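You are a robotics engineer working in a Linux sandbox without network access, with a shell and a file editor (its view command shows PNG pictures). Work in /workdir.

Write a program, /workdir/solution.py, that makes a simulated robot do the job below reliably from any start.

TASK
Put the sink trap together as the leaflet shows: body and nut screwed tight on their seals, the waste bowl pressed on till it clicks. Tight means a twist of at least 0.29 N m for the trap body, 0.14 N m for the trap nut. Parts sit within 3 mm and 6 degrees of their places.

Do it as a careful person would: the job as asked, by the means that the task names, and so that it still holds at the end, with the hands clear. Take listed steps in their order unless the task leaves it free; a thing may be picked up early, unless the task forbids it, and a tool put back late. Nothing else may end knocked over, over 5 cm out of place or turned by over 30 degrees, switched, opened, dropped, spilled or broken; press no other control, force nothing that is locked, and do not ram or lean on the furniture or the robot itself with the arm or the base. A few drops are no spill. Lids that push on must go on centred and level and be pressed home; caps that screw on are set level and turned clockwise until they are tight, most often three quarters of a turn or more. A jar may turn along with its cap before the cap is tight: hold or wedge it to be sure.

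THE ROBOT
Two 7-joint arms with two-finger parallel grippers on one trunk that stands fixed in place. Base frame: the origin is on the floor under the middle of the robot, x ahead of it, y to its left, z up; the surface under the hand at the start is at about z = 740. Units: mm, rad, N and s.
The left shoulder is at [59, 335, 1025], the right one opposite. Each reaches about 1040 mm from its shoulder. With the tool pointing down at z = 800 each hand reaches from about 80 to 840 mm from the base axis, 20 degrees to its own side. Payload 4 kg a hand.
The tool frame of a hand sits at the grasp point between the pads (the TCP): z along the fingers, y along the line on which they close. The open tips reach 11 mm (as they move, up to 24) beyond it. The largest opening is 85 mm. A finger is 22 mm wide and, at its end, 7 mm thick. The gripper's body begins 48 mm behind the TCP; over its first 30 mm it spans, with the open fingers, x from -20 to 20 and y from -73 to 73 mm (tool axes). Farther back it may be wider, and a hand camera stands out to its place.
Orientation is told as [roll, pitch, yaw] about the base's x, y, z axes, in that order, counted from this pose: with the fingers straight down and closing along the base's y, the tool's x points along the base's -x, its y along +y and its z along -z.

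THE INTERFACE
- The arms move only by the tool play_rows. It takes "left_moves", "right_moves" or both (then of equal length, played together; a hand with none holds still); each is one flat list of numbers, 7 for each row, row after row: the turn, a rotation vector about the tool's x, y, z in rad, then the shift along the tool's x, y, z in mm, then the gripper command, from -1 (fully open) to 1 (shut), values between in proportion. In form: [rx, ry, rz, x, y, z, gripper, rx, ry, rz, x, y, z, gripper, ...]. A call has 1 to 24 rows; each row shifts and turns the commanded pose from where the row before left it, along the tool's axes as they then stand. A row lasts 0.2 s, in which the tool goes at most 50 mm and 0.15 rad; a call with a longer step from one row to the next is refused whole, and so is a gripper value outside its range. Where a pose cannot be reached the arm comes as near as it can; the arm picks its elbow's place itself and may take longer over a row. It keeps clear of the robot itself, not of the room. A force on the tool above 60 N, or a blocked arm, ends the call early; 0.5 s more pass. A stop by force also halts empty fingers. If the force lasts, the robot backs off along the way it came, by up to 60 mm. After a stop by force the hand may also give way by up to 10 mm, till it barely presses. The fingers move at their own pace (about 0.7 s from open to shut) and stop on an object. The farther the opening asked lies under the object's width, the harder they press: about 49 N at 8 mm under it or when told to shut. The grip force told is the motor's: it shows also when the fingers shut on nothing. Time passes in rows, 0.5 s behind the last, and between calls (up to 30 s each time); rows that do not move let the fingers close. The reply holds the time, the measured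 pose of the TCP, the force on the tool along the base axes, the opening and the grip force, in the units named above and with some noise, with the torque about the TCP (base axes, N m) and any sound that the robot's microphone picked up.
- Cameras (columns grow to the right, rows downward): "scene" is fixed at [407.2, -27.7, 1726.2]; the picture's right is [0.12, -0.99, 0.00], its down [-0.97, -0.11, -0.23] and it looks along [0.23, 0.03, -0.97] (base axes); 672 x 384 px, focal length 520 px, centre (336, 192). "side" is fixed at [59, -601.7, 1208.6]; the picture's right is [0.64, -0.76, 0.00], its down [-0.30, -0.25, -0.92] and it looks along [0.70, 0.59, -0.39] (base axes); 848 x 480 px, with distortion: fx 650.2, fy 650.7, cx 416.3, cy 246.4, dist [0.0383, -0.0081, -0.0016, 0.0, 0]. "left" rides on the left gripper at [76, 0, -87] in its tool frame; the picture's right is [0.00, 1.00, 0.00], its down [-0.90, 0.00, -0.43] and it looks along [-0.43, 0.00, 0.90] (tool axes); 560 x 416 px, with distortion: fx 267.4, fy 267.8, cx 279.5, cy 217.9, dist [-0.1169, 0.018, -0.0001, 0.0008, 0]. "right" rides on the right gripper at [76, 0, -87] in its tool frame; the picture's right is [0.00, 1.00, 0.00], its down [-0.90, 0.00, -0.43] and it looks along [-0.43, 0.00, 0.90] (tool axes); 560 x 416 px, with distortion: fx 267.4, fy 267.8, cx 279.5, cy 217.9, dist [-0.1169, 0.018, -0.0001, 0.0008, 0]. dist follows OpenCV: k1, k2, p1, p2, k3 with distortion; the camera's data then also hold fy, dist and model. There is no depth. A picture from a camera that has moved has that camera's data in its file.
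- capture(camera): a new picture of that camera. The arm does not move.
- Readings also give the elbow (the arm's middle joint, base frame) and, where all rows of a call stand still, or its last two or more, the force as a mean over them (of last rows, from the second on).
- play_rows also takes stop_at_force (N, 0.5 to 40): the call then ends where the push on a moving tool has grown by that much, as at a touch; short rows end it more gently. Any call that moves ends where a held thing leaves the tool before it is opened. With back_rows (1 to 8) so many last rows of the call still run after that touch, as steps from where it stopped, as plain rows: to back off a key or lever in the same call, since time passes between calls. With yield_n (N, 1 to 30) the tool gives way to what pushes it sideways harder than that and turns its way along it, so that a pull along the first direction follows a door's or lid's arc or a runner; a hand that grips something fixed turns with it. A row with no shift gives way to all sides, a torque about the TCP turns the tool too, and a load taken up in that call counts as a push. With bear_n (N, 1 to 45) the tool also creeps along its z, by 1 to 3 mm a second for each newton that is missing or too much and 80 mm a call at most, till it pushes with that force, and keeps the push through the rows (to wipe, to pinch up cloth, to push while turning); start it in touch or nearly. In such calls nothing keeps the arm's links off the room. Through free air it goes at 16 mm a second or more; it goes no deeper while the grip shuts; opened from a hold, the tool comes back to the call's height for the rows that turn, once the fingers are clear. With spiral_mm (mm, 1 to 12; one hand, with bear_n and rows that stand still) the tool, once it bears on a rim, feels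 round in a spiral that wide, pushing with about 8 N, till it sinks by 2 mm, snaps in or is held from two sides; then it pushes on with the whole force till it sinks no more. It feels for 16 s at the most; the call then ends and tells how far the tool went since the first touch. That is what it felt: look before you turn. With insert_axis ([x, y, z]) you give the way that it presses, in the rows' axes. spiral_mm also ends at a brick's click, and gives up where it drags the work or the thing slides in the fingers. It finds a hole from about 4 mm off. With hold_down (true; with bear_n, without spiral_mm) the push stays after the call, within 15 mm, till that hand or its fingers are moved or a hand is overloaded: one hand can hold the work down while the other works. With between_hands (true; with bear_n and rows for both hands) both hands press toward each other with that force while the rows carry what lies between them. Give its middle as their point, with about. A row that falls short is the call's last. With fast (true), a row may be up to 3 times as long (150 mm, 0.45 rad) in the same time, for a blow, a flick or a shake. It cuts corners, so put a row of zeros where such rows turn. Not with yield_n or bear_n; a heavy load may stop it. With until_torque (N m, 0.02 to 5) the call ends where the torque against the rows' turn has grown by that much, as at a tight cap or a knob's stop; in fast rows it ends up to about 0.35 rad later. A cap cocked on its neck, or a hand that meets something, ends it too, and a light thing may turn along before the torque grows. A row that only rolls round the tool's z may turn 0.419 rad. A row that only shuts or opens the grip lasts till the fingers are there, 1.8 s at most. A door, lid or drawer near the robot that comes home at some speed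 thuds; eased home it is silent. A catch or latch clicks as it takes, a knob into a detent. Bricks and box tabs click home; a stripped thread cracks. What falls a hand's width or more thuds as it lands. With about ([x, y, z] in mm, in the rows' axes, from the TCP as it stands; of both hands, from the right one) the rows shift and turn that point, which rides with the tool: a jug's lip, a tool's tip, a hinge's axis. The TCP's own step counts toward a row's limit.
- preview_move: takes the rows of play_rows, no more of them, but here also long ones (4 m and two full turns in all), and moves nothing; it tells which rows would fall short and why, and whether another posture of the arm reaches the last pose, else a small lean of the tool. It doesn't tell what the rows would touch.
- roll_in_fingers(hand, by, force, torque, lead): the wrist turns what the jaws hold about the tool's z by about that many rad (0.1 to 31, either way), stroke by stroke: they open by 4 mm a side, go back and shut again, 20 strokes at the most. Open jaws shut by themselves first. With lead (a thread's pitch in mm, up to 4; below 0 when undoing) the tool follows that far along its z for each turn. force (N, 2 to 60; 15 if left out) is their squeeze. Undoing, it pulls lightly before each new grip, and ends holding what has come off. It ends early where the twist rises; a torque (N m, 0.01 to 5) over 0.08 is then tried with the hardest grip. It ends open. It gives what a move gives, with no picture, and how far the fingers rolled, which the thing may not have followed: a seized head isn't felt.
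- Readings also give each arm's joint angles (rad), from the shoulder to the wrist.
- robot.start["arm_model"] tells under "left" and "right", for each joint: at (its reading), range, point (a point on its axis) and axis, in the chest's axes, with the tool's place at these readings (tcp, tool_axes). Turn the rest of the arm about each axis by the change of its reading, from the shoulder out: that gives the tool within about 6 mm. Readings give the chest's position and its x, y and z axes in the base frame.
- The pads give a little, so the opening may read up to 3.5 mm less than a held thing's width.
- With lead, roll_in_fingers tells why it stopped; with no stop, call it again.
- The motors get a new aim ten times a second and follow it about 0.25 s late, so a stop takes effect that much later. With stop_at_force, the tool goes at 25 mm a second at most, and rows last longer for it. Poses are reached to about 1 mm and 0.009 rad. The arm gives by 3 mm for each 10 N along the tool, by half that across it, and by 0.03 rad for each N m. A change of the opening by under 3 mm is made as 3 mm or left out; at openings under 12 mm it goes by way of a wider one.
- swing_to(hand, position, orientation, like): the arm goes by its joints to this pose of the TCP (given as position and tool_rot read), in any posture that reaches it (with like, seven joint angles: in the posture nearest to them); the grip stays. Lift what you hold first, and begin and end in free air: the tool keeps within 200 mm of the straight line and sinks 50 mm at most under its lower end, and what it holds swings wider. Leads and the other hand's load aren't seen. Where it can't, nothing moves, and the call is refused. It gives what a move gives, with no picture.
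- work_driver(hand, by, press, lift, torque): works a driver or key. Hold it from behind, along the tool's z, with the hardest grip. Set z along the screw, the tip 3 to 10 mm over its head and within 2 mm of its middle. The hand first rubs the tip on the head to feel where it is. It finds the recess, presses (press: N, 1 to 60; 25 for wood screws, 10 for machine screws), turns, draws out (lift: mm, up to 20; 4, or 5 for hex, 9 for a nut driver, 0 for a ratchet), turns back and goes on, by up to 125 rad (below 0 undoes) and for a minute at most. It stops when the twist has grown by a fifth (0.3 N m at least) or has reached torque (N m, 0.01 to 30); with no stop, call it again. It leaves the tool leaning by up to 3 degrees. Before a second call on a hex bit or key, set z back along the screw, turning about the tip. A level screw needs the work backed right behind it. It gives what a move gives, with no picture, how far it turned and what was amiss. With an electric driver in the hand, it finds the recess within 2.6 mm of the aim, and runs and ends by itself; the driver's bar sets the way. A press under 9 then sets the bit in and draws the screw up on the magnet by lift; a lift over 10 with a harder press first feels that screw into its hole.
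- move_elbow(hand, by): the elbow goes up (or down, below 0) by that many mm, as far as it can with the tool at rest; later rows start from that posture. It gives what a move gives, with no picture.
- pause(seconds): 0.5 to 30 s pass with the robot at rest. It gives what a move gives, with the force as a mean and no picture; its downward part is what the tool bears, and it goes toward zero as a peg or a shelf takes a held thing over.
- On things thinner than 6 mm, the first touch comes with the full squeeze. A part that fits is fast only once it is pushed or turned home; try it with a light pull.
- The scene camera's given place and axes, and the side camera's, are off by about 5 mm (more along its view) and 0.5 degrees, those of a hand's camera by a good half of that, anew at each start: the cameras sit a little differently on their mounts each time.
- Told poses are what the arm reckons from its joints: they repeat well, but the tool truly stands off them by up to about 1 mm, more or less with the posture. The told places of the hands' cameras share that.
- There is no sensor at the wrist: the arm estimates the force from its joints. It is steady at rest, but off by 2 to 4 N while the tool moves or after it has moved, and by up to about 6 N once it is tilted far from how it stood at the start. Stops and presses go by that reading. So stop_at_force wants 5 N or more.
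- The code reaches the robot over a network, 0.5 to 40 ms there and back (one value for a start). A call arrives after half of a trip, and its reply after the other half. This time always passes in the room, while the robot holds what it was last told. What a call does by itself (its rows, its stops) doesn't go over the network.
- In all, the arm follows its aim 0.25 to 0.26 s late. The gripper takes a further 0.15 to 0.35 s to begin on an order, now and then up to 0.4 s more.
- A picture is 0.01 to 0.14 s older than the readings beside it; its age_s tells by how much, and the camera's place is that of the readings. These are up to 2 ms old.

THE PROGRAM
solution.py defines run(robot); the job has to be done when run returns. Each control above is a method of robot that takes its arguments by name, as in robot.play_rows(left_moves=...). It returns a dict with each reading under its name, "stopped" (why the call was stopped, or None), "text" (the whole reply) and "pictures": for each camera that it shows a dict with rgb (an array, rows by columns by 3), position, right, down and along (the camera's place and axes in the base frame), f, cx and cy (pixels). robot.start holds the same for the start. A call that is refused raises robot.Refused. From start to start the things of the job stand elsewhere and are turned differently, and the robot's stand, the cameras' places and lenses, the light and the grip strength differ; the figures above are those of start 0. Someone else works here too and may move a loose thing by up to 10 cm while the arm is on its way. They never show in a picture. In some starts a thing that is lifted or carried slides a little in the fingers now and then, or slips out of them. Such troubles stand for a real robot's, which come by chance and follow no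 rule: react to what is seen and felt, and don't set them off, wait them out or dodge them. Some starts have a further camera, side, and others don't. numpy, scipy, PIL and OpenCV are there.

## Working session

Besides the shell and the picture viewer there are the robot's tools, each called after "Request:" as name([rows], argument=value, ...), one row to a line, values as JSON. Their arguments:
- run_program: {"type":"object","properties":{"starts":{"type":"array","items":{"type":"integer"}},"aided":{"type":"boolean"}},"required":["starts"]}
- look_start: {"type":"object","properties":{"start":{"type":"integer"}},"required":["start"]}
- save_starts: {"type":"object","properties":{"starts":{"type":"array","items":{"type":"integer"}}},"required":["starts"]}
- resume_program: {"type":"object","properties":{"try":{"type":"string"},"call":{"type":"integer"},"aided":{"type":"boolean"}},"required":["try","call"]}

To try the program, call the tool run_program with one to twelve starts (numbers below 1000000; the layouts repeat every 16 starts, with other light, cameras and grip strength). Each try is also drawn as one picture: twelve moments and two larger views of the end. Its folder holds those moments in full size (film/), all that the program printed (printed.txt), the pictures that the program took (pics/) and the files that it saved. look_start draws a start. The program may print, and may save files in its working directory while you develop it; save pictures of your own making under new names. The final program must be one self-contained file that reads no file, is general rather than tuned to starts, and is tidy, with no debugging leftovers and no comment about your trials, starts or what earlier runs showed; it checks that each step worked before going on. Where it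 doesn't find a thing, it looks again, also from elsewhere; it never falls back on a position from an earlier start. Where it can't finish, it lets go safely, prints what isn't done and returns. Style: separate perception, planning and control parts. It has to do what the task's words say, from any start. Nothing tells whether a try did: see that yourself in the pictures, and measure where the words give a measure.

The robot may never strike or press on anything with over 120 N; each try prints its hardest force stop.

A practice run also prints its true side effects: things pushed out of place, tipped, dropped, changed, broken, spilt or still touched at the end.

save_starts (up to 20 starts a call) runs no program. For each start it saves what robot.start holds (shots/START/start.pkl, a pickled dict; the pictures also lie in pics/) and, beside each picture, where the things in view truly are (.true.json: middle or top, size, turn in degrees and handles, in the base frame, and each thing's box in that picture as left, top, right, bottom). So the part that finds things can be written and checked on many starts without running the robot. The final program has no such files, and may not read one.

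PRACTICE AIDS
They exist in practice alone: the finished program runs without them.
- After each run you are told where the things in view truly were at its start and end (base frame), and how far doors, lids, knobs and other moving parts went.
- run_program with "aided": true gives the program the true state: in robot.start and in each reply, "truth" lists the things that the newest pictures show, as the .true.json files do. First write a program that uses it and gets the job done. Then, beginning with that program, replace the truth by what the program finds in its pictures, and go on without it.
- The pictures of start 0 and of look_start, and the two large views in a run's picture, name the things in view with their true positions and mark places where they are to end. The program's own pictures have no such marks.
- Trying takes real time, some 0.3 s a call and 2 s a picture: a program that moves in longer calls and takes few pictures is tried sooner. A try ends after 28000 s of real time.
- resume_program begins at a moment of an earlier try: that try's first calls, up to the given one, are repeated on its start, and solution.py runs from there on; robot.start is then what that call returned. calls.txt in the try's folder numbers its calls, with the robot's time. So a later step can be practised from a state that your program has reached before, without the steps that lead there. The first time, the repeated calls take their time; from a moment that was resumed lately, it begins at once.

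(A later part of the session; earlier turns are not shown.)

```bash
cd /workdir; cat src/40_control.py src/50_plan.py
```

```text
# ======================================================================================
# Control
# ======================================================================================

OPEN = 85.0
SHUT = 0.0
MAX_ROWS = 24
ROW_TURN = 0.14
GIVE = 0.3
WRIST = 340.0
WRIST_RANGE = (300.0, 742.0)


class Trouble(Exception):
    """A step went otherwise than planned; it has to be taken up again from what is then seen."""


class Lost(Trouble):
    """The part that a hand was holding is no longer in its fingers."""


class Misfit(Trouble):
    """A part sits wrongly on the trap, so that it has to be taken off and set on anew."""


class Displaced(Trouble):
    """The trap does not stand where it stood."""


class Rig:
    """The robot's interface, with its latest readings and the sounds that it has heard."""

    def __init__(self, robot):
        self.robot, self.readings, self.sounds = robot, robot.start, []
        self.left, self.right = Arm(self, "left"), Arm(self, "right")
        self.arms = (self.left, self.right)

    def call(self, control, **arguments):
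        try:
            reply = getattr(self.robot, control)(**arguments)
        except self.robot.Refused as refusal:
            raise Trouble(f"{control} was refused: {refusal}") from None
        if "left_position" in reply:
            self.readings = reply
        self.sounds += re.findall(r"heard: (.*)", reply.get("text", ""))
        return reply

    def other(self, arm):
        return self.right if arm is self.left else self.left


class Arm:
    """One arm, its gripper and its camera."""

    def __init__(self, rig, side):
        self.rig, self.side = rig, side
        self.sign = 1.0 if side == "left" else -1.0
        self.shoulder = np.array([59.0, 335.0 * self.sign, 1025.0])
        self.aim = self.pose
        self.opening = min(self.gap, OPEN) if self.reading("grip_force") < 5 else SHUT
        self.mounting = None
        self.load = self.grasp = None

    def reading(self, name):
        return np.array(self.rig.readings[f"{self.side}_{name}"], float)

    @property
    def pose(self):
        R = Rotation.from_euler("xyz", self.reading("tool_rot")).as_matrix()
        return Pose(self.reading("position"), R @ FINGERS_DOWN)

    @property
    def gap(self):
        return float(self.reading("finger_gap"))

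    @property
    def gripper(self):
        return Gripper(self.pose, min(self.gap, OPEN))

    @property
    def held(self):
        return self.load.carried_by(self.pose)

    @property
    def points_down(self):
        return self.pose.axis[2] < -0.6

    def yaw_of(self, pose):
        """A downward pose's yaw, counted within the range that this wrist can roll through."""
        middle = 2.35 * self.sign
        return middle + wrap(heading_of(pose.R[:, 1]) - np.pi / 2 - middle)

    def reaches(self, pose):
        return WRIST_RANGE[0] < np.linalg.norm(pose.advanced(-WRIST).p - self.shoulder) < WRIST_RANGE[1]

    def within_reach(self, pose):
        """A pose, drawn level toward the shoulder as far as it lies out of reach."""
        wrist = pose.advanced(-WRIST).p - self.shoulder
        excess = np.linalg.norm(wrist[:2]) - np.sqrt(WRIST_RANGE[1] ** 2 - wrist[2] ** 2)
        return pose.shifted(-max(excess, 0.0) * level(heading_of(wrist)))

    def can_pass(self, *goals):
        """Whether the arm, from its present posture, would get through these poses."""
        poses = [self.aim]
        for goal in goals:
            poses += [self.between(poses[-1], goal, 0.5), goal]
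        steps = [a.inverse() @ b for a, b in zip(poses, poses[1:])]
        return "fall short" not in self.rig.call("preview_move", **self._rows(steps))["text"]

    def look(self, slack=0.1):
        picture = self.rig.call("capture", camera=self.side)["pictures"][self.side]
        hands = [arm.gripper for arm in self.rig.arms]
        if self.mounting is None:
            return View(picture, hands)
        return View(picture, hands, slack).remounted(self.mounting)

    def _rows(self, steps):
        command = 1 - 2 * self.opening / OPEN
        return {f"{self.side}_moves": [float(v) for step in steps for v in (*rotvec_of(step.R), *step.p, command)]}

    def play(self, steps, **options):
        """Play steps, each a pose in the frame of the one before. Returns why it stopped, if it did."""
        reply = self.rig.call("play_rows", **self._rows(steps), **options)
        for step in steps:
            self.aim = self.aim @ step
        self._trim_aim(fully=bool(reply["stopped"]) or "bear_n" in options)
        if "left the tool" in (reply["stopped"] or "") and self.load:
            raise Lost(f"the {self.load.part.name} slipped out of the fingers")
        if "out of reach" in reply["text"]:
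            self.aim = self.pose
            raise Trouble(f"the {self.side} hand does not reach where it should")
        return reply["stopped"]

    def _trim_aim(self, fully):
        """Draw the reckoned aim toward the measured pose, which takes out steady errors."""
        error = self.aim.inverse() @ self.pose
        share = 1.0 if fully else 0.4 if np.linalg.norm(error.p) < 2 else 0.9
        self.aim = self.aim @ Pose(share * error.p, turn(share * rotvec_of(error.R)))

    def turning(self, start, goal):
        """The turn from one pose to another: a yaw within the wrist's range, and the rest in tool axes."""
        downward = max(start.axis[2], goal.axis[2]) < -0.6
        yaw = self.yaw_of(goal) - self.yaw_of(start) if downward else 0.0
        return yaw, rotvec_of(start.R.T @ turn(-yaw * UP) @ goal.R)

    def between(self, start, goal, share):
        """The pose at a share of the straight way from one pose to another."""
        yaw, rest = self.turning(start, goal)
        return Pose(start.p + share * (goal.p - start.p), turn(share * yaw * UP) @ start.R @ turn(share * rest))

    def line(self, start, goal, speed, eased=True):
        """Steps along a straight line, at up to speed mm a row."""
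        yaw, rest = self.turning(start, goal)
        length = np.linalg.norm(goal.p - start.p)
        count = max(length / speed, (abs(yaw) + np.linalg.norm(rest)) / ROW_TURN)
        count = max(1, int(np.ceil(max(np.pi / 2 * count, np.sqrt(length / speed) * 3) if eased else count)))
        shares = np.linspace(0, 1, count + 1)
        if eased:
            shares = (1 - np.cos(np.pi * shares)) / 2
        poses = [self.between(start, goal, share) for share in shares]
        return [a.inverse() @ b for a, b in zip(poses, poses[1:])]

    def move(self, *goals, speed=45.0):
        """Go through free air by way of these poses, as far as they are in reach."""
        goals = [self.within_reach(goal) for goal in goals]
        steps = [step for a, b in zip((self.aim, *goals), goals) for step in self.line(a, b, speed)]
        for batch in np.array_split(np.arange(len(steps)), np.ceil(len(steps) / MAX_ROWS)):
            stopped = self.play([steps[i] for i in batch])
            if stopped:
                raise Trouble(f"the {self.side} arm was stopped: {stopped}")

    def settle(self, goal, tolerance=0.4, speed=20.0):
        """Go to a pose and correct what is left across the tool's axis."""
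        for attempt in range(7):
            self.move(goal.advanced(-0.9 * (attempt % 2)), speed=speed)
            if np.linalg.norm(goal.to_local(self.pose.p)[:2]) < tolerance:
                break

    def feel(self, goal, force=7.0, speed=5.0):
        """Go slowly toward a pose. Returns whether something was touched on the way."""
        speed = max(speed, np.linalg.norm(goal.p - self.aim.p) / (MAX_ROWS - 0.1))
        return bool(self.play(self.line(self.aim, goal, speed, eased=False), stop_at_force=force))

    def bear(self, force, rows=8, roll=0.0, **options):
        """Push along the tool with this force, rolling clockwise meanwhile."""
        self.play([Pose(R=turn(roll / rows * UP))] * rows, bear_n=force, **options)

    def back_off(self, distance):
        """Draw straight back along the tool, which also ends a push."""
        goal = self.within_reach(self.aim.advanced(-distance))
        for _ in range(5):
            push = -self.reading("wrist_force") @ self.pose.axis
            self.play(self.line(self.aim, goal.advanced(-GIVE * push if push > 8 else 0.0), speed=20.0))
            self.aim = self.pose
            if goal.to_local(self.aim.p)[2] < 2.5:
                return
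        raise Trouble(f"the {self.side} hand does not come free")

    def roll(self, angle, per_row=0.35, **options):
        """Roll clockwise about the tool's axis."""
        count = max(1, int(np.ceil(abs(angle) / per_row)))
        return self.play([Pose(R=turn(angle / count * UP))] * count, **options)

    def roll_to(self, yaw, per_row=0.35):
        if abs(self.yaw_of(self.aim) - yaw) > 0.02:
            self.roll(self.yaw_of(self.aim) - yaw, per_row)

    def spin_to(self, yaw):
        """Roll by the last joint alone, so that the rest of the arm keeps its posture."""
        posture = self.reading("joint angles")
        posture[6] -= self.sign * (yaw - self.yaw_of(self.pose))
        self.swing(pointing_down(self.aim.p, yaw), posture)

    def grip(self, opening):
        """Drive the jaws to an opening and return the opening reached."""
        self.opening = float(np.clip(opening, SHUT, OPEN))
        self.play([Pose()])
        return self.gap

    def screw(self, by, lead, torque):
        """Turn what lies between the jaws, stroke by stroke. Returns whether the twist rose."""
        reply = self.rig.call("roll_in_fingers", hand=self.side, by=by, force=20, lead=lead, torque=torque)
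        self.aim, self.opening = self.pose, min(self.gap, OPEN)
        return bool(reply["stopped"])

    def twist(self):
        """The torque on the hand about the upright, at rest."""
        return float(self.reading("wrist_torque")[2])

    def swing(self, goal, posture):
        """Go by the joints to a pose, in the posture nearest to the given one."""
        orientation = Rotation.from_matrix(goal.R @ FINGERS_DOWN).as_euler("xyz")
        self.rig.call("swing_to", hand=self.side, position=goal.p.tolist(), orientation=orientation.tolist(),
                      like=list(posture))
        self.aim = self.pose
        if np.linalg.norm(self.aim.p - goal.p) > 15:
            raise Trouble(f"the {self.side} arm did not get to its place")


# ======================================================================================
# Planning: grasps and routes
# ======================================================================================

WORK_SPOT = np.array([420.0, 0.0, TABLE])
PARKING_SPOT = np.array([385.0, 140.0, TABLE])
TURNING_SPOT = np.array([375.0, 270.0, TABLE])
HOVER_HEIGHT = TABLE + 150.0
CARRY_HEIGHT = TRAY_RAILS + 10.0
PITCH_RANGE = (-0.7, 0.9)
STROKE = 4.2


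class Grip(namedtuple("Grip", "width opening tips offset", defaults=[0.0])):
    """How a part is held.

    The jaws come in at the opening and shut to the width. The fingertips then stand at the height
    tips over the part's foot. A seal is taken by its wall, at an offset from its axis.
    """


GRIPS = {CUP: Grip(58.3, 84, 20.0), CUP_SEAL: Grip(5.8, 18, 1.0, offset=26.0), BODY: Grip(40.0, 58, 58.5),
         PIPE: Grip(32.0, 50, 68.0), PIPE_SEAL: Grip(7.2, 18, 1.2, offset=16.1), NUT: Grip(50.0, 68, 6.0),
         BOWL: Grip(57.6, 76, 25.0), STRAINER: Grip(58.9, 77, 9.0), STOPPER: Grip(14.0, 32, 16.0)}


class Grasp:
    """A hand's way onto a placed part at an orientation R. It is square if it comes along the part's axis."""

    def __init__(self, placed, R):
        self.placed, self.part, self.grip = placed, placed.part, GRIPS[placed.part]
        cosine = float(np.clip(-R[:, 2] @ placed.pose.axis, -1, 1))
        self.square = cosine > 0.99
        self.opening = self.grip.opening if self.square else min(2 * self.part.radius + 22, OPEN)
        pads = placed.pose.to_world((self.grip.tips + 11 * np.sqrt(1 - cosine ** 2) + 5 * cosine) * UP)
        self.pose = Pose(pads + self.grip.offset * R[:, 1], R).advanced(5 - fingertip_reach(self.grip.width))
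        self.lifted = 0.0 if self.square else max(placed.bottom + 3 - self.outline()[:, 2].min(), 0.0)
        self.pose = self.pose.raised(self.lifted)
        self.rise = max(fingertip_reach(self.opening) + 10 - self.pose.to_local(placed.skin)[:, 2].min(), 24.0)

    @property
    def approach(self):
        """The pose on the way in at which the fingertips are still clear of the part."""
        return self.pose.advanced(-self.rise)

    def outline(self):
        """Points on the hand, both open and shut."""
        return np.concatenate([Gripper(self.pose, gap).skin for gap in (self.opening, self.grip.width)])

    def holds(self, gap):
        """Whether shut jaws this far apart have the part between them."""
        return abs(gap - self.grip.width) < 2.8 if self.square else 8 < gap < self.opening - 6

    def load(self, tool):
        """The part in a tool's frame, as the pads centre and straighten it when they shut."""
        pose = self.placed.seen_from(tool).pose
        pads = pose.to_world(pose.to_local([0, 0, 15])[2] * UP)
        straight = rotvec_of(turn_between(pose.axis, unit(pose.axis * [1, 0, 1])))
        return Placed(self.part, pose.turned(straight, pads).shifted([0, -self.grip.offset - pads[1], 0]))

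    def room(self, obstacles):
        """The least distance from the hand, on its way in, to the obstacles; zero if it cannot get in."""
        points = self.outline()
        upper = points[self.pose.to_local(points)[:, 2] < -5]
        if self.lifted > 13 or points[:, 2].min() < self.placed.bottom - 0.5 or upper[:, 2].min() < TRAY_RAILS + 1:
            return 0.0
        if not self.square and clearance([Gripper(self.pose, self.opening)], [self.placed]) < 3:
            return 0.0
        way = (self.pose, self.approach, self.approach.raised(50), self.approach.raised(100))
        return clearance([Gripper(pose, self.opening) for pose in way], obstacles)


def grasp_from_above(placed, yaw):
    return Grasp(placed, pointing_down(UP, yaw).R)


def yaw_along(arm, heading):
    """The handiest yaw at which the jaws close along a heading."""
    return arm.sign * ((arm.sign * (heading - np.pi / 2) + 0.5) % np.pi - 0.5)


def clearance(bodies, obstacles):
    """The least distance from hands and parts to a list of other hands and parts."""
    centre = np.mean([body.pose.p for body in bodies], axis=0)
    points = np.concatenate([np.zeros((0, 3))] + [thing.skin for thing in obstacles])
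    points = points[np.linalg.norm((points - centre)[:, :2], axis=1) < 260]
    return min(body.clearance(points) for body in bodies)


def lifted_clear(pose, gap, obstacles, margin):
    """A hand's pose, raised as far as it takes to keep a margin from the obstacles."""
    while clearance([Gripper(pose, gap)], obstacles) < margin and pose.p[2] < TABLE + 300:
        pose = pose.raised(10.0)
    return pose


def grasp_orientations(arm, placed):
    """Tool orientations from above whose jaws close across a part's axis."""
    axis = placed.pose.axis
    if abs(axis[2]) > 0.8:
        lean = turn_between(UP, axis * np.sign(axis[2]))
        yield from (lean @ pointing_down(UP, arm.sign * yaw).R for yaw in np.arange(-0.4, 5.3, 0.2))
    for lean in (0.0, 0.3, 0.5, 0.69, 0.89) if placed.part not in SEALS else ():
        for k in range(16 if lean else 1):
            z = np.sin(lean) * level(heading_of(axis) + k * np.pi / 8) - np.cos(lean) * UP
            y = np.cross(z, axis)
            if np.linalg.norm(y) > 0.25 and abs(unit(y)[2]) < 0.35:
                yield from (np.column_stack([np.cross(side, z), side, z]) for side in (unit(y), -unit(y)))


def setting_down(load):
    """The tool's pitch at which a held part is set down, and the part's tilt then.

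    It is stood upright if the wrist pitches that far, else laid on its side, else left upside down.
    """
    lean = np.arctan2(load.pose.axis[0], -load.pose.axis[2])
    for tilt, slack in ((0.0, STEADY_TILT[load.part]), (SIDE_TILT[load.part], 0.3), (np.pi, np.pi)):
        pitch = float(np.clip(lean - np.sign(lean) * tilt, *PITCH_RANGE))
        if abs(abs(lean - pitch) - tilt) <= slack:
            return pitch, abs(lean - pitch)


def plan_grasps(arm, placed, obstacles, failed):
    """The grasps that are in reach and leave room round the hand, best first.

    Best are square grasps, then those from which the part can be set down most upright; ways that
    have failed at this place come last.
    """
    failed = [grasp for grasp in failed if np.linalg.norm(grasp.placed.middle - placed.middle) < 15]
    ranked = []
    for grasp in (Grasp(placed, R) for R in grasp_orientations(arm, placed)):
        yaw = arm.sign * arm.yaw_of(grasp.pose)
        in_reach = all(arm.reaches(pose) for pose in (grasp.pose, grasp.approach, grasp.pose.raised(20)))
        room = grasp.room(obstacles) if in_reach and -0.5 < yaw < 5.3 else 0.0
        if room > 1.5:
            merit = min(room, 12.0) - 1.5 * abs(yaw) - 5 * (np.pi - grasp.pose.tilt) - 0.3 * grasp.lifted
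            merit += 20 if grasp.square else -20 * setting_down(grasp.load(grasp.pose))[1]
            merit -= sum(30 * ramp(angle_between(grasp.pose.R, other.pose.R), 1.5, 0.0) for other in failed)
            ranked.append((merit, grasp))
    return [grasp for _, grasp in sorted(ranked, key=lambda pair: -pair[0])]


def plan_set_down(arm, things):
    """The tool pose that sets the held part on a free spot of the table, as upright as may be."""
    if arm.grasp.square:
        spot, tool = PARKING_SPOT, tool_for(arm.load, UP, pointing_down(UP))
    else:
        spot, tool = TURNING_SPOT, pointing_down(UP, arm.sign * np.pi / 2, setting_down(arm.load)[0])
    spots = [(spot + [0, step, 0]) * [1, arm.sign, 1] for step in (0, 70, 140)]
    spot = max(spots, key=lambda spot: min([100] + [np.linalg.norm((it.middle - spot)[:2]) for it in things]))
    held = arm.load.carried_by(tool)
    return tool.shifted(held.resting_on(spot).pose.p - held.pose.p)


def plan_route(arm, goal, lowest, obstacles, margin=10.0):
    """Poses that lead to a goal, no higher than the things on the way make necessary.

    The way is a staircase over the straight line, starting at the height lowest; it ends with
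    a step down where the goal lies lower.
    """
    start = arm.aim
    yaw, rest = arm.turning(start, goal)
    count = 2 + int(np.linalg.norm((goal.p - start.p)[:2]) / 15 + (abs(yaw) + np.linalg.norm(rest)) / 0.3)

    def room(pose):
        return clearance([Gripper(pose, arm.gap)] + ([arm.load.carried_by(pose)] if arm.load else []), obstacles)

    def on_line(share, z):
        return arm.between(start, goal, share).at_height(z)

    height, margin = max(lowest, start.p[2]), min(margin, room(goal) - 1)
    height += next((rise for rise in range(0, 90, 5) if room(on_line(0, height + rise)) >= margin), 0)
    margin = min(margin, room(on_line(0, height)))
    shares, corners = np.linspace(0, 1, count), [on_line(0, height)]
    for before, share in zip(shares, shares[1:]):
        if room(on_line(share, height)) >= margin:
            continue
        if goal.p[2] > height and np.linalg.norm((on_line(share, 0).p - goal.p)[:2]) < 130:
            needed = goal.p[2]
        else:
            needed = height
        ahead = shares[(shares >= share) & (shares <= share + 6 / count)]
        while min(room(on_line(s, needed)) for s in ahead) < margin and needed < TABLE + 330:
            needed += 15.0
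        corners += [on_line(before, height), on_line(before, needed)]
        height = needed
    corners += [on_line(1, height), goal]
    previous = [start, *corners]
    return [b for a, b in zip(previous, corners)
            if np.linalg.norm(a.p - b.p) > 1.0 or angle_between(a.R, b.R) > 0.02] or [goal]


def tool_for(load, foot, tool):
    """The tool pose, near a given one, that brings a held part's foot to a point with the part upright."""
    R = turn_between(tool.R @ load.pose.axis, UP) @ tool.R
    return Pose(foot - R @ load.pose.p, R)


def watch_pose(arm, trap):
    """Where a hand stands to see the trap from its own side."""
    height = max(90.0, trap.part.height - 50)
    return pointing_sideways(trap.pose.p + [0, 115 * arm.sign, height], -arm.sign * np.pi / 2, 0.15)


def cup_vice_pose(arm, trap):
    return pointing_sideways(trap.pose.p + 24.5 * UP, -arm.sign * np.pi / 2, np.radians(27)).advanced(-5)


def barrel_vice_pose(arm, trap):
    return pointing_sideways(trap.pose.p + 77 * UP, -arm.sign * np.pi / 2, 0.05).advanced(-8)
```

```bash
cd /workdir; sed -n 1,330p src/60_job.py
```

```text
# ======================================================================================
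# The job
# ======================================================================================

DOWN_POSTURE = (-0.3, 0.5, -0.8, 1.55, 0.37, 1.25, 2.55)
SIDE_POSTURE = (-0.85, 1.05, -0.7, 2.05, -0.82, 0.9, 2.6)
SEARCH_ORDER = (CUP_SEAL, PIPE_SEAL, NUT, BODY, CUP, BOWL, PIPE, STRAINER, STOPPER)
SEARCH_BOUNDS = (340.0, 860.0, -520.0, 520.0)
SURVEY_PLACES = ((600, 200, 1000), (480, 130, 1000), (560, 330, 980), (660, 110, 970))
SEEN = 0.45
BODY_TWIST = 0.29
NUT_TWIST = 0.14
ATTEMPTS = 4


class Bench:
    """What is known about the parts: where the loose ones lie, and the trap as far as it stands."""

    def __init__(self, rig):
        self.rig = rig
        self.loose = {}
        self.fitted = ()
        self.base = Pose(WORK_SPOT)

    @property
    def trap(self):
        return Placed(assembly(self.fitted), self.base)

    def things(self, without=None):
        loose = [placed for part, placed in self.loose.items() if part is not without]
        return loose + ([self.trap] if self.fitted else [])

    def obstacles(self, arm, without=None):
        return self.things(without) + [self.rig.other(arm).gripper]

    def note_trap(self, placed):
        self.base = upright(*placed.pose.p[:2], TABLE, heading_of(placed.pose.R[:, 0]))

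    def add(self, part):
        self.loose.pop(part, None)
        if part not in self.fitted:
            self.fitted += (part,)

    def over_trap(self, placed):
        return bool(self.fitted) and np.linalg.norm((placed.middle - self.base.p)[:2]) < 25

    def encloses(self, placed):
        """Whether a part has come down over or into the trap's top."""
        return self.over_trap(placed) and placed.pose.p[2] < TABLE + self.trap.part.height + 1

    def on_trap(self, part):
        """Whether a part that is not yet fitted was last known to be on the trap."""
        return part in self.loose and self.over_trap(self.loose[part])

    def search(self, views, parts):
        """Look for loose parts in pictures and note those that are found."""
        for part in (part for part in SEARCH_ORDER if part in parts):
            self.loose.pop(part, None)
            foot = TRAY_RAILS if part in SEALS else TABLE if part is CUP else TRAY_FLOOR
            sightings = search(views, Placed(part, upright(0, 0, foot)), SEARCH_BOUNDS, self.things())
            if sightings and sightings[0].score > SEEN:
                self.loose[part] = sightings[0].placed

    def locate(self, view, part, reach):
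        """Measure a loose part near its last place. Returns whether it was there."""
        others = self.things(part)
        sighting = find_near([view], self.loose[part], others, reach)
        if sighting.score < SEEN:
            return False
        placed = sighting.placed
        levels = (TABLE, TRAY_FLOOR, TRAY_RAILS) if part in SEALS else (TABLE, TRAY_FLOOR)
        if view.slack < 1:
            drop = min((z - placed.pose.p[2] for z in levels), key=abs)
            ray = placed.middle - view.camera.p
            placed = measure([view], Placed(part, placed.pose.shifted(ray * drop / ray[2])), others, 0.3).placed
        else:
            placed = Placed(part, placed.pose.at_height(TABLE))
        self.loose[part] = placed
        return True


class Job:
    """The leaflet's steps, each with its checks. Any step can be begun again after a trouble."""

    def __init__(self, robot):
        self.rig = Rig(robot)
        self.left, self.right = self.rig.arms
        self.bench = Bench(self.rig)
        self.vice = None

    # ---------------------------------------------------------------- moving about

    def go_home(self, arm):
        """Bring an empty hand to its resting pose, pointing down in a known posture."""
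        if not arm.points_down:
            arm.move(self.far_watch_pose(arm))
        elif arm.pose.p[2] < 980:
            self.travel(arm, pointing_down([450, 250 * arm.sign, 1000], arm.yaw_of(arm.aim)))
        arm.swing(pointing_down([480, 250 * arm.sign, 1000]), DOWN_POSTURE)

    def far_watch_pose(self, arm):
        return pointing_sideways([420, 240 * arm.sign, 980], -arm.sign * np.pi / 2, 0.3)

    def go_watch(self, arm):
        """Bring an empty hand to where its camera sees the trap from the side."""
        if arm.points_down:
            self.travel(arm, pointing_down([450, 250 * arm.sign, 1000], arm.yaw_of(arm.aim)))
            arm.swing(self.far_watch_pose(arm), SIDE_POSTURE)
        if arm.gap < OPEN - 3:
            arm.grip(OPEN)
        goal = watch_pose(arm, self.bench.trap)
        if np.linalg.norm(goal.p - arm.aim.p) > 8:
            arm.move(goal)

    def take_sides(self, arm):
        """Make one hand the worker, pointing down, and the other the watcher."""
        if not arm.points_down:
            self.go_home(arm)
        self.go_watch(self.rig.other(arm))

    def travel(self, arm, goal):
        """Take a downward hand to a pose: empty well above the parts, loaded low over the table."""
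        if arm.load:
            lowest = arm.pose.p[2] + CARRY_HEIGHT - arm.held.skin[:, 2].min()
            speed, margin = (35.0), 10.0
        else:
            lowest, speed, margin = min(HOVER_HEIGHT, goal.p[2]), 45.0, 20.0
        arm.move(*plan_route(arm, goal, lowest, self.bench.obstacles(arm), margin), speed=speed)

    def side_views(self, arm):
        """Pictures from a working hand and from the hand that watches it."""
        return [arm.look(), self.rig.other(arm).look(slack=1.0)]

    # ---------------------------------------------------------------- loose parts

    def survey(self, arms, parts):
        """Look over the table, from more places if need be, until the parts are found."""
        views = []
        for x, y, z in SURVEY_PLACES:
            for arm in arms:
                self.travel(arm, pointing_down([x, y * arm.sign, z]))
                views.append(arm.look(slack=1.0))
            self.bench.search(views, parts)
            parts = [part for part in parts if part not in self.bench.loose]
            if not parts:
                return

    def hover_over(self, arm, part):
        """Bring the hand over a loose part and see it there."""
        for _ in range(4):
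            if part not in self.bench.loose:
                self.survey([arm], [part])
            if part not in self.bench.loose:
                break
            goal = pointing_down(self.bench.loose[part].pose.at_height(HOVER_HEIGHT).p)
            self.travel(arm, lifted_clear(goal, arm.gap, self.bench.obstacles(arm), 15.0))
            view = arm.look()
            if self.bench.locate(view, part, reach=20):
                return
            self.bench.search([view], [part])
        raise Trouble(f"the {part.name} was not found")

    def pick(self, arm, part):
        """Take a loose part from the table or a tray."""
        bench = self.bench
        self.hover_over(arm, part)
        grip, yaws = GRIPS[part], arm.sign * np.arange(-0.4, 2.8, 0.2)
        arm.grip(grip.opening)
        grasp = plan_grasp(bench.loose[part], yaws, bench.obstacles(arm, part))

        arm.move(grasp.at_height(arm.aim.p[2]))
        if arm.feel(grasp.raised(grip.rise), force=10.0):
            raise Trouble(f"something stands in the way to the {part.name}")
        if not bench.locate(arm.look(), part, reach=8):
            raise Trouble(f"the {part.name} is no longer where it was")
        self.take(arm, part, arm.yaw_of(grasp), lift=max(12.0, CARRY_HEIGHT - bench.loose[part].pose.p[2]))

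    def take(self, arm, part, yaw, lift):
        """Come down round a part that has just been measured, grip it and lift it."""
        self.reach_round(arm, self.bench.loose[part], yaw)
        self.close_on(arm)
        arm.load = squared(self.bench.loose.pop(part).seen_from(arm.pose), arm.grasp)
        arm.move(arm.aim.raised(lift), speed=10.0)
        self.check_load(arm)

    def reach_round(self, arm, placed, yaw):
        """Lower the open fingers on either side of a part."""
        grasp, arm.grasp = grasp_pose(placed, yaw), GRIPS[placed.part]
        if arm.gap < arm.grasp.opening - 2.5:
            arm.grip(arm.grasp.opening)
        arm.settle(grasp.raised(arm.grasp.rise), tolerance=0.8)
        if arm.feel(grasp) and arm.pose.p[2] > grasp.p[2] + 2:
            raise Trouble(f"the fingers came down on the {placed.part.name}")
        arm.settle(grasp, tolerance=0.7)

    def close_on(self, arm):
        """Shut the jaws on the part between them."""
        if abs(arm.grip(SHUT) - arm.grasp.width) > 2.5:
            raise Trouble(f"the jaws did not shut on the {arm.grasp.part.name} as they should")

    def check_load(self, arm):
        """Make sure that the part has come along."""
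        if arm.mounting is None or arm.load.part in SEALS:
            self.note_load(arm, Sighting(arm.held, 1.0))
        else:
            self.note_load(arm, find_in_hand([arm.look()], arm.held, arm.pose, self.bench.things()))

    def note_load(self, arm, sighting):
        part = arm.load.part
        if abs(arm.gap - arm.grasp.width) > 3:
            raise Lost(f"the {part.name} is not in the fingers")
        if sighting.score < SEEN - 0.1:
            raise Trouble(f"the {part.name} does not sit in the fingers as it should")
        arm.load = sighting.placed.seen_from(arm.pose)

    def let_go(self, arm, rise=0.0):
        """Open the fingers and draw back until they are clear of the part, and by at least rise."""
        if arm.load:
            self.bench.loose[arm.load.part], arm.load = arm.held, None
        arm.grip(arm.grasp.opening)
        arm.back_off(max(rise, arm.grasp.rise))

    def put_down(self, arm, spot):
        """Stand the held part on the table."""
        part = arm.load.part
        goal = tool_for(arm.load, spot, pointing_down(spot))
        self.travel(arm, goal.raised(22))
        arm.feel(goal.raised(-3), speed=2.0)
        self.let_go(arm)
        self.bench.loose[part] = standing(self.bench.loose[part])

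    # ---------------------------------------------------------------- work on the trap

    def note_trap(self, sighting):
        if sighting.score < SEEN - 0.1:
            raise Trouble("the trap is not where it was")
        self.bench.note_trap(sighting.placed)

    def sight_trap(self, views, reach=12.0):
        self.note_trap(find_near(views, self.bench.trap, reach=reach, lift=0.4, turned=False))

    def sight_rider(self, arm, part, askew=False):
        """See how a part sits on the trap. Returns its middle's height over its seat, or None."""
        bench = self.bench
        trap, rider = find_trap_and_rider(self.side_views(arm), bench.trap, part, askew)
        self.note_trap(trap)
        if rider.score < SEEN - 0.1:
            return None
        bench.loose[part] = rider.placed
        return rider.placed.middle[2] - part.middle[2] - trap.placed.pose.p[2] - SEAT[part]

    def height_over_seat(self, arm, part):
        above = self.sight_rider(arm, part)
        if above is None:
            raise Trouble(f"the {part.name} does not sit on the trap as it should")
        return above

    def line_up(self, arm):
        """Bring the held part onto the trap's axis, just over its top."""
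        bench, part = self.bench, arm.load.part

        def over(height):
            foot = bench.base.p + (bench.trap.part.height + height) * UP
            return tool_for(arm.load, foot, pointing_down(foot))

        self.travel(arm, over(14))
        for attempt in range(4):
            trap, held = find_trap_and_load(self.side_views(arm), bench.trap, arm.held, arm.pose)
            self.note_load(arm, held)
            self.note_trap(trap)
            off = np.linalg.norm((held.placed.pose.p - bench.base.p)[:2])
            if attempt > 0 and off < 0.6:
                return
            arm.settle(over(4), tolerance=0.45)
            if attempt > 0 and off < 1.0:
                return

    def lower_onto(self, arm, height, force):
        """Lower the held part along the trap's axis until its foot is at a height over the table."""
        goal = arm.aim.raised(TABLE + height - arm.held.pose.p[2])
        if arm.load.part in SEALS:
            arm.feel(goal, force=5.0, speed=1.5)
            return
        if arm.feel(goal.raised(-2.0), speed=2.0):
            arm.bear(force)
        if arm.pose.p[2] > goal.p[2] + 3:
            arm.bear(force + 4, rows=10, spiral_mm=3)
        if arm.pose.p[2] > goal.p[2] + 3:
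            raise Trouble(f"the {arm.load.part.name} does not go into its place")

    def set_on_trap(self, arm, part, height, force=8.0):
        """Fetch a part and set it on the trap, unless it is seen to sit there squarely already."""
        self.take_sides(arm)
        if self.bench.on_trap(part) and self.sits_squarely(arm, part, height):
            return
        if self.bench.on_trap(part):
            placed = self.bench.loose[part]
            arm.grip(GRIPS[part].opening)
            self.take(arm, part, yaw_for_tilt(arm, placed),
                      lift=max(12.0, TABLE + self.bench.trap.part.height + 12 - placed.pose.p[2]))
        else:
            self.pick(arm, part)
        self.line_up(arm)
        self.lower_onto(arm, height, force)
        top = max(self.bench.trap.part.height + TABLE, arm.held.skin[:, 2].max())
        self.let_go(arm, top + 36 - arm.pose.p[2])

    def sits_squarely(self, arm, part, height):
        """Look for a part on the trap; forget it if it is not there."""
        bench = self.bench
        top = max(bench.trap.part.height + TABLE, bench.loose[part].skin[:, 2].max())
        self.travel(arm, pointing_down(bench.base.at_height(top + 45).p))
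        above = self.sight_rider(arm, part, askew=True)
        if above is None:
            del bench.loose[part]
            return False
        placed = bench.loose[part]
        off = np.linalg.norm((placed.middle - bench.base.p)[:2])
        if part in SEALS:
            return off < 4
        return off < 2 and placed.pose.tilt < 0.06 and above < height - SEAT[part] + 2.5

    def confirm(self, arm, part):
        if abs(self.height_over_seat(arm, part)) > 2 or self.bench.loose[part].pose.tilt > 0.07:
            raise Trouble(f"the {part.name} is not in its place")
        self.bench.add(part)

    def push_down(self, arm, gap, yaw, start, end, force):
        """Push with the fingertips, a gap apart round the trap's axis, from one height to another."""
```

```bash
cd /workdir; sed -n 330,640p src/60_job.py; cat dev/hook.py dev/build.py dev/ed.py
```

```text
        """Push with the fingertips, a gap apart round the trap's axis, from one height to another."""
        reach = fingertip_reach(gap)
        arm.grip(gap)
        arm.roll_to(yaw)
        arm.settle(pointing_down(self.bench.base.p + (start + reach) * UP, yaw), tolerance=0.45)
        arm.feel(arm.aim.raised(end - start), force=force, speed=2.0)

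    def seat_seal(self, arm, seal, gap, force):
        """Push a seal down its neck with the fingertips until it lies level on its seat."""
        top = self.bench.trap.part.height
        for _ in range(5):
            above = self.height_over_seat(arm, seal)
            placed = self.bench.loose[seal]
            if above < 1.3 and placed.pose.tilt < 0.05:
                self.bench.add(seal)
                return
            yaw = yaw_along(arm, heading_of(placed.pose.axis)) if placed.pose.tilt > 0.05 else 0.0
            start = max(placed.skin[:, 2].max() - TABLE, top) + 4
            self.push_down(arm, gap, yaw, start, SEAT[seal] + seal.height - 0.5, force)
            if arm.pose.p[2] - fingertip_reach(gap) > TABLE + SEAT[seal] + seal.height + 1:
                arm.bear(force, rows=15)
            arm.back_off(6)
            arm.grip(gap + 12)
            arm.move(arm.aim.at_height(TABLE + top + 40))
        raise Trouble(f"the {seal.name} does not go down to its seat")

    def take_neck(self, arm, above=0.0):
        """Grip the body's neck from above, at the hand's present yaw."""
        self.reach_round(arm, Placed(BODY, self.bench.base.raised(SEAT[BODY] + above)), arm.yaw_of(arm.aim))
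        self.close_on(arm)

    def turn_by_neck(self, arm, angle, push, above=0.0):
        """One clockwise stroke on the body's neck.

        A push keeps the cup from turning along; without one, the whole trap turns and is slid
        back to the work spot.
        """
        self.take_neck(arm, above)
        if push:
            arm.bear(push, rows=int(np.ceil(angle / 0.25)), roll=angle)
        else:
            arm.move(Pose([*WORK_SPOT[:2], arm.aim.p[2]], turn(-angle * UP) @ arm.aim.R), speed=5.0)
        self.bench.base = Pose([*arm.pose.p[:2], TABLE], turn(-angle * UP) @ self.bench.base.R)
        self.let_go(arm)

    def point_spout(self, arm, heading, push=0.0):
        """Turn the trap clockwise on the table until its spout has about this heading."""
        for _ in range(4):
            angle = (heading_of(self.bench.base.R[:, 0]) - heading + 0.35) % (2 * np.pi) - 0.35
            if angle < 0.35:
                return
            arm.roll_to(min(angle, STROKE) + 0.3)
            self.sight_trap(self.side_views(arm))
            self.turn_by_neck(arm, min(angle, STROKE), push)
        raise Trouble("the trap does not turn")

    def close_vice(self, arm, goal, width):
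        """Take hold of the trap from the side."""
        self.vice = arm
        arm.move(goal.advanced(-70))
        if arm.feel(goal, force=9.0) and np.linalg.norm(arm.pose.p - goal.p) > 3:
            raise Trouble("the holding hand does not get round the trap")
        arm.settle(goal, tolerance=0.6)
        if abs(arm.grip(SHUT) - width) > 3:
            raise Trouble("the holding hand did not shut on the trap")

    def open_vice(self):
        arm, self.vice = self.vice, None
        arm.grip(OPEN)
        arm.back_off(70)
        self.go_watch(arm)

    def tighten(self, arm, wanted, reach):
        """Twist what the hand grips against the holding hand. Returns the greatest twist measured."""
        def twist():
            return (arm.twist() - self.vice.twist()) / 2

        rest = [Pose()] * 3
        arm.play(rest)
        idle, start, peak, stalled = twist(), arm.yaw_of(arm.pose), 0.0, 0
        while peak < wanted and stalled < 8 and start - arm.yaw_of(arm.pose) < reach:
            arm.play([Pose(R=turn((0.01 if peak > 0.15 else 0.022) * UP))] + rest)
            now = twist() - idle
            stalled = stalled + 1 if 0.25 < peak and now < peak + 0.02 else 0
            peak = max(peak, now)
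        return peak

    # ---------------------------------------------------------------- the steps

    def get_ready(self):
        for arm in self.rig.arms:
            arm.grip(OPEN)
            self.go_home(arm)
        self.survey(self.rig.arms, PARTS)
        for arm in self.rig.arms:
            self.travel(arm, pointing_down([480, 250 * arm.sign, 1000]))

    def set_out_cup(self):
        """Stand the cup in the open, where both hands get at it."""
        bench = self.bench
        if CUP not in bench.loose:
            self.survey(self.rig.arms, [CUP])
        if CUP not in bench.loose:
            raise Trouble("the trap cup was not found")
        first = self.left if bench.loose[CUP].pose.p[1] > 0 else self.right
        for arm in (first, self.rig.other(first)):
            if self.rig.other(arm).pose.p[2] < 980:
                self.go_home(self.rig.other(arm))
            self.hover_over(arm, CUP)
            if np.linalg.norm((bench.loose[CUP].pose.p - WORK_SPOT)[:2]) > 20:
                self.pick(arm, CUP)
                self.put_down(arm, WORK_SPOT)
            self.calibrate_camera(arm)
        bench.note_trap(bench.loose[CUP])
        bench.add(CUP)

    def calibrate_camera(self, arm):
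        arm.mounting = None
        arm.grip(OPEN)
        self.hover_over(arm, CUP)
        cup, views = self.bench.loose[CUP], []
        for ahead, height, yaw in ((70, 95, 0.0), (0, 90, 0.0), (0, 90, 1.5), (0, 90, 3.0)):
            arm.roll_to(arm.sign * yaw)
            arm.move(pointing_down(cup.pose.at_height(TABLE + height).p + [ahead, 0, 0], arm.sign * yaw))
            views.append(arm.look())
        arm.roll_to(0.0)
        mounting, score = calibrate(views, Placed(CUP, cup.pose.at_height(TABLE)))
        if score < SEEN:
            raise Trouble("the cup did not stay put while the camera was checked against it")
        arm.mounting = mounting

    def fit_cup_seal(self):
        """The red seal goes over the cup's neck, down to its shoulder."""
        self.set_on_trap(self.left, CUP_SEAL, CUP.height - 2)
        self.seat_seal(self.left, CUP_SEAL, gap=51.0, force=12.0)

    def fit_body(self):
        """The body is set on the cup's thread and screwed down until it sinks no more."""
        arm, bench, last = self.left, self.bench, np.inf
        self.set_on_trap(arm, BODY, SEAT[BODY] + 9)
        for _ in range(12):
            arm.roll_to(STROKE + 0.3)
            above = self.height_over_seat(arm, BODY)
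            if above < 2.0 and last - above < 0.7:
                bench.note_trap(Placed(BODY, Pose(bench.base.p, bench.loose[BODY].pose.R)))
                bench.add(BODY)
                return
            last = above
            self.turn_by_neck(arm, STROKE, push=15.0, above=above)
        raise Trouble("the trap body does not screw down")

    def tighten_body(self):
        """The body is twisted tight while the other hand holds the cup, with the spout out of its way."""
        arm, bench, yaw = self.left, self.bench, 1.5 * np.pi + 0.2
        self.take_sides(arm)
        self.travel(arm, pointing_down(bench.base.raised(bench.trap.part.height + 34).p, arm.yaw_of(arm.aim)))
        self.point_spout(arm, np.radians(115), push=15.0)
        arm.roll_to(yaw)
        self.sight_trap(self.side_views(arm))
        self.take_neck(arm)
        self.close_vice(self.right, cup_vice_pose(self.right, bench.trap), GRIPS[CUP].width)
        twist = self.tighten(arm, BODY_TWIST + 0.23, reach=0.7)
        bench.base = bench.base.turned((arm.yaw_of(arm.pose) - yaw) * UP)
        arm.grip(arm.grasp.opening)
        self.open_vice()
        arm.back_off(arm.grasp.rise)
        if twist < BODY_TWIST + 0.1:
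            raise Trouble("the trap body is not tight yet")
        print(f"The trap body is tight: {twist:.2f} N m.")

    def turn_spout_away(self):
        """The spout is turned away from the left hand, which is to hold the body later."""
        arm, bench = self.left, self.bench
        self.take_sides(arm)
        self.travel(arm, pointing_down(bench.base.raised(bench.trap.part.height + 34).p, arm.yaw_of(arm.aim)))
        self.point_spout(arm, np.radians(-90))
        arm.roll_to(0.0)
        self.sight_trap(self.side_views(arm))
        self.go_home(arm)

    def fit_pipe(self):
        """The dip pipe slides into the body, black band up."""
        self.set_on_trap(self.left, PIPE, SEAT[PIPE])
        self.confirm(self.left, PIPE)

    def fit_pipe_seal(self):
        """The blue seal is pushed down the pipe onto the body's neck."""
        self.set_on_trap(self.left, PIPE_SEAL, self.bench.trap.part.height - 2)
        self.seat_seal(self.left, PIPE_SEAL, gap=34.3, force=24.0)

    def fit_nut(self):
        """The nut goes over the pipe and is screwed tight on the blue seal while the body is held."""
        arm, bench = self.right, self.bench
        self.set_on_trap(arm, NUT, SEAT[NUT] + 8.5)
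        above = self.height_over_seat(arm, NUT)
        self.close_vice(self.left, barrel_vice_pose(self.left, bench.trap), 52.0)
        self.reach_round(arm, Placed(NUT, bench.base.raised(SEAT[NUT] + above)), arm.yaw_of(arm.aim))
        for _ in range(4):
            if arm.screw(by=9.0, lead=3.0, torque=0.2):
                break
        arm.roll_to(max(arm.yaw_of(arm.aim), -4.4), per_row=0.15)
        self.close_on(arm)
        twist = self.tighten(arm, NUT_TWIST + 0.2, reach=0.7)
        self.let_go(arm, TABLE + bench.trap.part.height + 34 - arm.pose.p[2])
        self.open_vice()
        arm.roll_to(0.0)
        if twist < NUT_TWIST + 0.12:
            raise Trouble("the trap nut is not tight yet")
        self.confirm(arm, NUT)
        print(f"The trap nut is tight: {twist:.2f} N m.")
        self.go_home(arm)

    def fit_bowl(self):
        """The waste bowl is set on the pipe and pressed until it clicks."""
        arm, top = self.right, SEAT[BOWL] + BOWL.height

        def clicked():
            return any("snap" in sound or "click" in sound for sound in self.rig.sounds)

        if not self.bench.on_trap(BOWL):
            self.rig.sounds.clear()
        self.set_on_trap(arm, BOWL, SEAT[BOWL] + 1)
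        if not clicked():
            self.height_over_seat(arm, BOWL)
            self.push_down(arm, 45.0, 0.0, top + 6, top - 2, force=7.0)
            for force in (16, 24, 32, 39, 45):
                arm.bear(force)
                if clicked():
                    break
            arm.back_off(30)
        if not clicked():
            raise Trouble("the waste bowl did not click")
        self.confirm(arm, BOWL)

    def fit_strainer(self):
        """The strainer is laid into the bowl."""
        self.set_on_trap(self.right, STRAINER, SEAT[STRAINER], force=10.0)
        self.confirm(self.right, STRAINER)

    def fit_stopper(self):
        """The stopper is pushed into the strainer."""
        self.set_on_trap(self.right, STOPPER, SEAT[STOPPER], force=22.0)
        self.confirm(self.right, STOPPER)

    def stand_clear(self):
        self.travel(self.right, pointing_down([450, -250, 1030]))

    def steps(self):
        return [self.get_ready, self.set_out_cup, self.fit_cup_seal, self.fit_body, self.tighten_body,
                self.turn_spout_away, self.fit_pipe, self.fit_pipe_seal, self.fit_nut, self.fit_bowl,
                self.fit_strainer, self.fit_stopper, self.stand_clear]

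    # ---------------------------------------------------------------- after a trouble

    def recover(self, trouble):
        """Let go of everything safely and bring the hands to where a step can begin again."""
        bench = self.bench
        for arm in self.rig.arms:
            arm.aim = arm.pose
            if not arm.points_down:
                continue
            if arm.load and not isinstance(trouble, Lost) and not bench.encloses(arm.held):
                arm.move(arm.aim.raised(15))
                self.put_down(arm, PARKING_SPOT * [1, arm.sign, 1])
            elif arm.load:
                held, arm.load = arm.held, None
                bench.loose[held.part] = held if bench.over_trap(held) else standing(held)
                arm.grip(arm.grasp.opening)
            elif arm.reading("grip_force") > 5:
                arm.grip(arm.gap + 18)
        if self.vice:
            self.open_vice()
        for arm in self.rig.arms:
            if arm.points_down:
                nearby = [thing.skin[:, 2].max() + 45 for thing in bench.things()
                          if np.linalg.norm((thing.middle - arm.pose.p)[:2]) < 100]
                arm.move(arm.aim.at_height(max([arm.aim.p[2] + 15, HOVER_HEIGHT, *nearby])), speed=25.0)

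    def carry_out(self, step):
        """Do a step, beginning again after each trouble. Returns whether it got done."""
        trouble = None
        for _ in range(ATTEMPTS):
            try:
                if trouble:
                    self.recover(trouble)
                step()
                return True
            except Trouble as new_trouble:
                trouble = new_trouble
                print(f"{step.__name__.replace('_', ' ')}: {trouble}")
        return False


def run(robot):
    job = Job(robot)
    steps = job.steps()
    for index, step in enumerate(steps):
        if not job.carry_out(step):
            print("Not done: " + ", ".join(step.__name__.replace("_", " ") for step in steps[index:]))
            return
    print("The trap is put together.")


# ------------------------------------------------------------------ development only
import pickle, time, traceback
np.set_printoptions(suppress=True, linewidth=220, precision=1)
class DEV:
    truth = {}; n = 0; job = None; rig = None; fresh = set(); start_at = START_AT; stop_after = STOP_AFTER; pics = 0
def log(*a): open('log.txt', 'a').write(' '.join(map(str, a)) + '\n')
_print = print
def print(*a, **k): _print(*a, **k); log(_t() if DEV.rig else '', '>>>', *a)
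def _t(): return f"[{DEV.n:3d} {DEV.rig.readings['t']:6.1f}]"
_call = Rig.call
def call(self, control, **kw):
    DEV.rig = self; DEV.n += 1
    reply = _call(self, control, **kw)
    for t in reply.get('truth') or []: DEV.truth[t['name']] = t
    extra = ' | '.join(l for l in reply.get('text', '').split('\n') if l and not l.startswith(('t:', 'left_', 'right_', 'chest', 'stopped', 'left joints', 'right joints', 'truth', 'picture')))
    if control != 'capture':
        h = kw.get('hand') or ('left' if 'left_moves' in kw else 'right')
        opts = {k: v for k, v in kw.items() if not k.endswith('moves') and k not in ('hand', 'position', 'orientation', 'like')}
        line = f"{_t()} {control[:4]} {h[0]} n{len(kw.get(h + '_moves', [])) // 7} {opts or ''} {reply[h + '_position']} {reply[h + '_tool_rot']} F{reply[h + '_wrist_force']} T{reply[h + '_wrist_torque'][2]} g{reply[h + '_finger_gap']} {(reply['stopped'] or '')[:110]} {extra[:160]}"
        open('moves.txt', 'a').write(line + ' j' + str(reply[h + '_joint angles']) + '\n')
        if 'heard' in extra or (reply['stopped'] and 'as much as was asked' not in reply['stopped']): log('   !', line)
    return reply
Rig.call = call
_look = Arm.look
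def look(self, slack=0.1):
    v = _look(self, slack); DEV.pics += 1; v.tag = f'{DEV.n:03d}{self.side[0]}'
    pickle.dump(dict(rgb=cv2.imencode('.png', np.clip(v.raw, 0, 255).astype(np.uint8))[1], camera=(v.camera.p, v.camera.R), hands=[(g.pose.p, g.pose.R, g.gap) for g in v.hands], slack=v.slack, focal=v.focal, centre=v.centre, dist=v.distortion, truth=dict(DEV.truth)), open(f'v{v.tag}.pkl', 'wb'))
    return v
Arm.look = look
_vinit = View.__init__
def vinit(self, picture, *a, **k): _vinit(self, picture, *a, **k); self.raw = picture['rgb']
View.__init__ = vinit
def _err(pl):
    name = pl.part.name if pl.part.name != 'trap' else 'trap cup'
    t = DEV.truth.get(name)
    if not t: return ''
    c = np.array(t['centre'], float); mid = pl.middle if pl.part.name != 'trap' else pl.pose.p + [0, 0, 27]
    if name == 'trap body': mid = pl.pose.to_world([13.5, 0, 37])
    return f"err{mid - c} tt{t['tilt']}"
def _show(s): return f"{s.placed.part.name.split()[-1]} {s.score:.2f} {s.placed.pose.p} tilt{np.degrees(s.placed.pose.tilt):.1f}" + (f" sp{np.degrees(heading_of(s.placed.pose.R[:, 0])):.0f}" if s.placed.part.has_spout else '') + ' ' + _err(s.placed)
def _pl(p): return (p.part.name if p.part.name != 'trap' else [q.name for q in DEV.job.bench.fitted], p.pose.p, p.pose.R)
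def _wrap(name):
    f = globals()[name]
    def g(views, *a, **k):
        t0 = time.time(); r = f(views, *a, **k)
        S = [r] if isinstance(r, Sighting) else list(r)
        if name == 'search': S = S[:2]
        tags = [getattr(v, 'tag', '?') for v in views]
        log(f"{_t()}   {name[-9:]} {','.join(tags)} {time.time() - t0:.1f}s: " + ' || '.join(_show(s) for s in S))
        pickle.dump((name, tags, [(_pl(s.placed), s.score) for s in S]), open('fits.pkl', 'ab'))
        return r
    globals()[name] = g
for _n in WRAPPED: _wrap(_n)
_cal = calibrate
def calibrate(views, cup):
    r = _cal(views, cup); log(_t(), '  calibrate', r[0][:3].round(2).tolist(), np.degrees(r[0][3:]).round(2).tolist(), round(r[1], 2)); return r
_jinit = Job.__init__
def jinit(self, robot):
    _jinit(self, robot); DEV.job = self; DEV.rig = self.rig
    for t in robot.start.get('truth') or []: DEV.truth[t['name']] = t
    if STATE:
        st = pickle.loads(STATE); by = {p.name: p for p in PARTS}
        self.bench.loose = {by[n]: Placed(by[n], Pose(*q)) for n, q in st['loose'].items()}; self.bench.fitted = tuple(by[n] for n in st['fitted']); self.bench.base = Pose(*st['base'])
        for a, m in zip(self.rig.arms, st['mount']): a.mounting = m
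        self.vice = {None: None, 'left': self.left, 'right': self.right}[st['vice']]; DEV.n = st['n']
        for k, v in st.get('extra', {}).items(): setattr(self, k, v)
Job.__init__ = jinit
_steps = Job.steps
def steps(self):
    out = []
    for s in _steps(self):
        def f(s=s):
            b = self.bench
            if not (STATE and not DEV.fresh): self.rig.call('pause', seconds=0.5)
            DEV.fresh.add(1)
            pickle.dump(dict(loose={p.name: (q.pose.p, q.pose.R) for p, q in b.loose.items()}, fitted=[p.name for p in b.fitted], base=(b.base.p, b.base.R), mount=[a.mounting for a in self.rig.arms], vice=self.vice and self.vice.side, n=DEV.n), open(f'state_{s.__name__}_{DEV.n}.pkl', 'wb'))
            log(f'{_t()} ===== {s.__name__}')
            try: s()
            except Trouble as t: log(_t(), 'TROUBLE', t); raise
            if s.__name__ == DEV.stop_after: raise SystemExit
        f.__name__ = s.__name__; f.__doc__ = s.__doc__; out.append(f)
    names = [f.__name__ for f in out]
    return out[names.index(DEV.start_at):] if DEV.start_at else out
Job.steps = steps
_run = run
def run(robot):
    t0 = time.time()
    try: _run(robot)
    except SystemExit: pass
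    except Exception: traceback.print_exc(); print(traceback.format_exc())
    log('real', round(time.time() - t0), 'cpu', round(time.process_time()), 'pics', DEV.pics)
    for n in [p.name for p in PARTS]:
        t = DEV.truth.get(n)
        if t: log('  T', n, t['centre'], t['foot_top_z'], 'tilt', t['tilt'])
"""build.py [final] | [dev [state file] [stop=step]]"""
import sys, glob, os, re
src = ''.join(open(f).read() for f in sorted(glob.glob('/workdir/src/[0-9]*.py')))
args = sys.argv[1:]
if args and args[0] == 'dev':
    state = next((a for a in args if a.endswith('.pkl')), None); stop = next((a[5:] for a in args if a.startswith('stop=')), None)
    start = re.match(r'state_(.*)_\d+\.pkl', os.path.basename(state)).group(1) if state else None
    wrapped = [n for n in re.findall(r'^def (find_\w+|search)\(views', src, re.M)]
    src += f"\nSTART_AT = {start!r}; STOP_AFTER = {stop!r}; STATE = {open(state, 'rb').read() if state else None!r}; WRAPPED = {wrapped!r}\n" + open('/workdir/dev/hook.py').read()
    for a in args:
        if a.endswith('.py'): src += open(a).read()
open('/workdir/solution.py', 'w').write(src)
compile(src, 'solution.py', 'exec')
def sub(f, a, b, n=1):
    f = '/workdir/src/' + [x for x in __import__('os').listdir('/workdir/src') if x.startswith(str(f))][0] if isinstance(f, int) else f
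    s = open(f).read(); assert s.count(a) >= 1, (f, a); assert n == 0 or s.count(a) == n, (s.count(a), a); open(f, 'w').write(s.replace(a, b))
```

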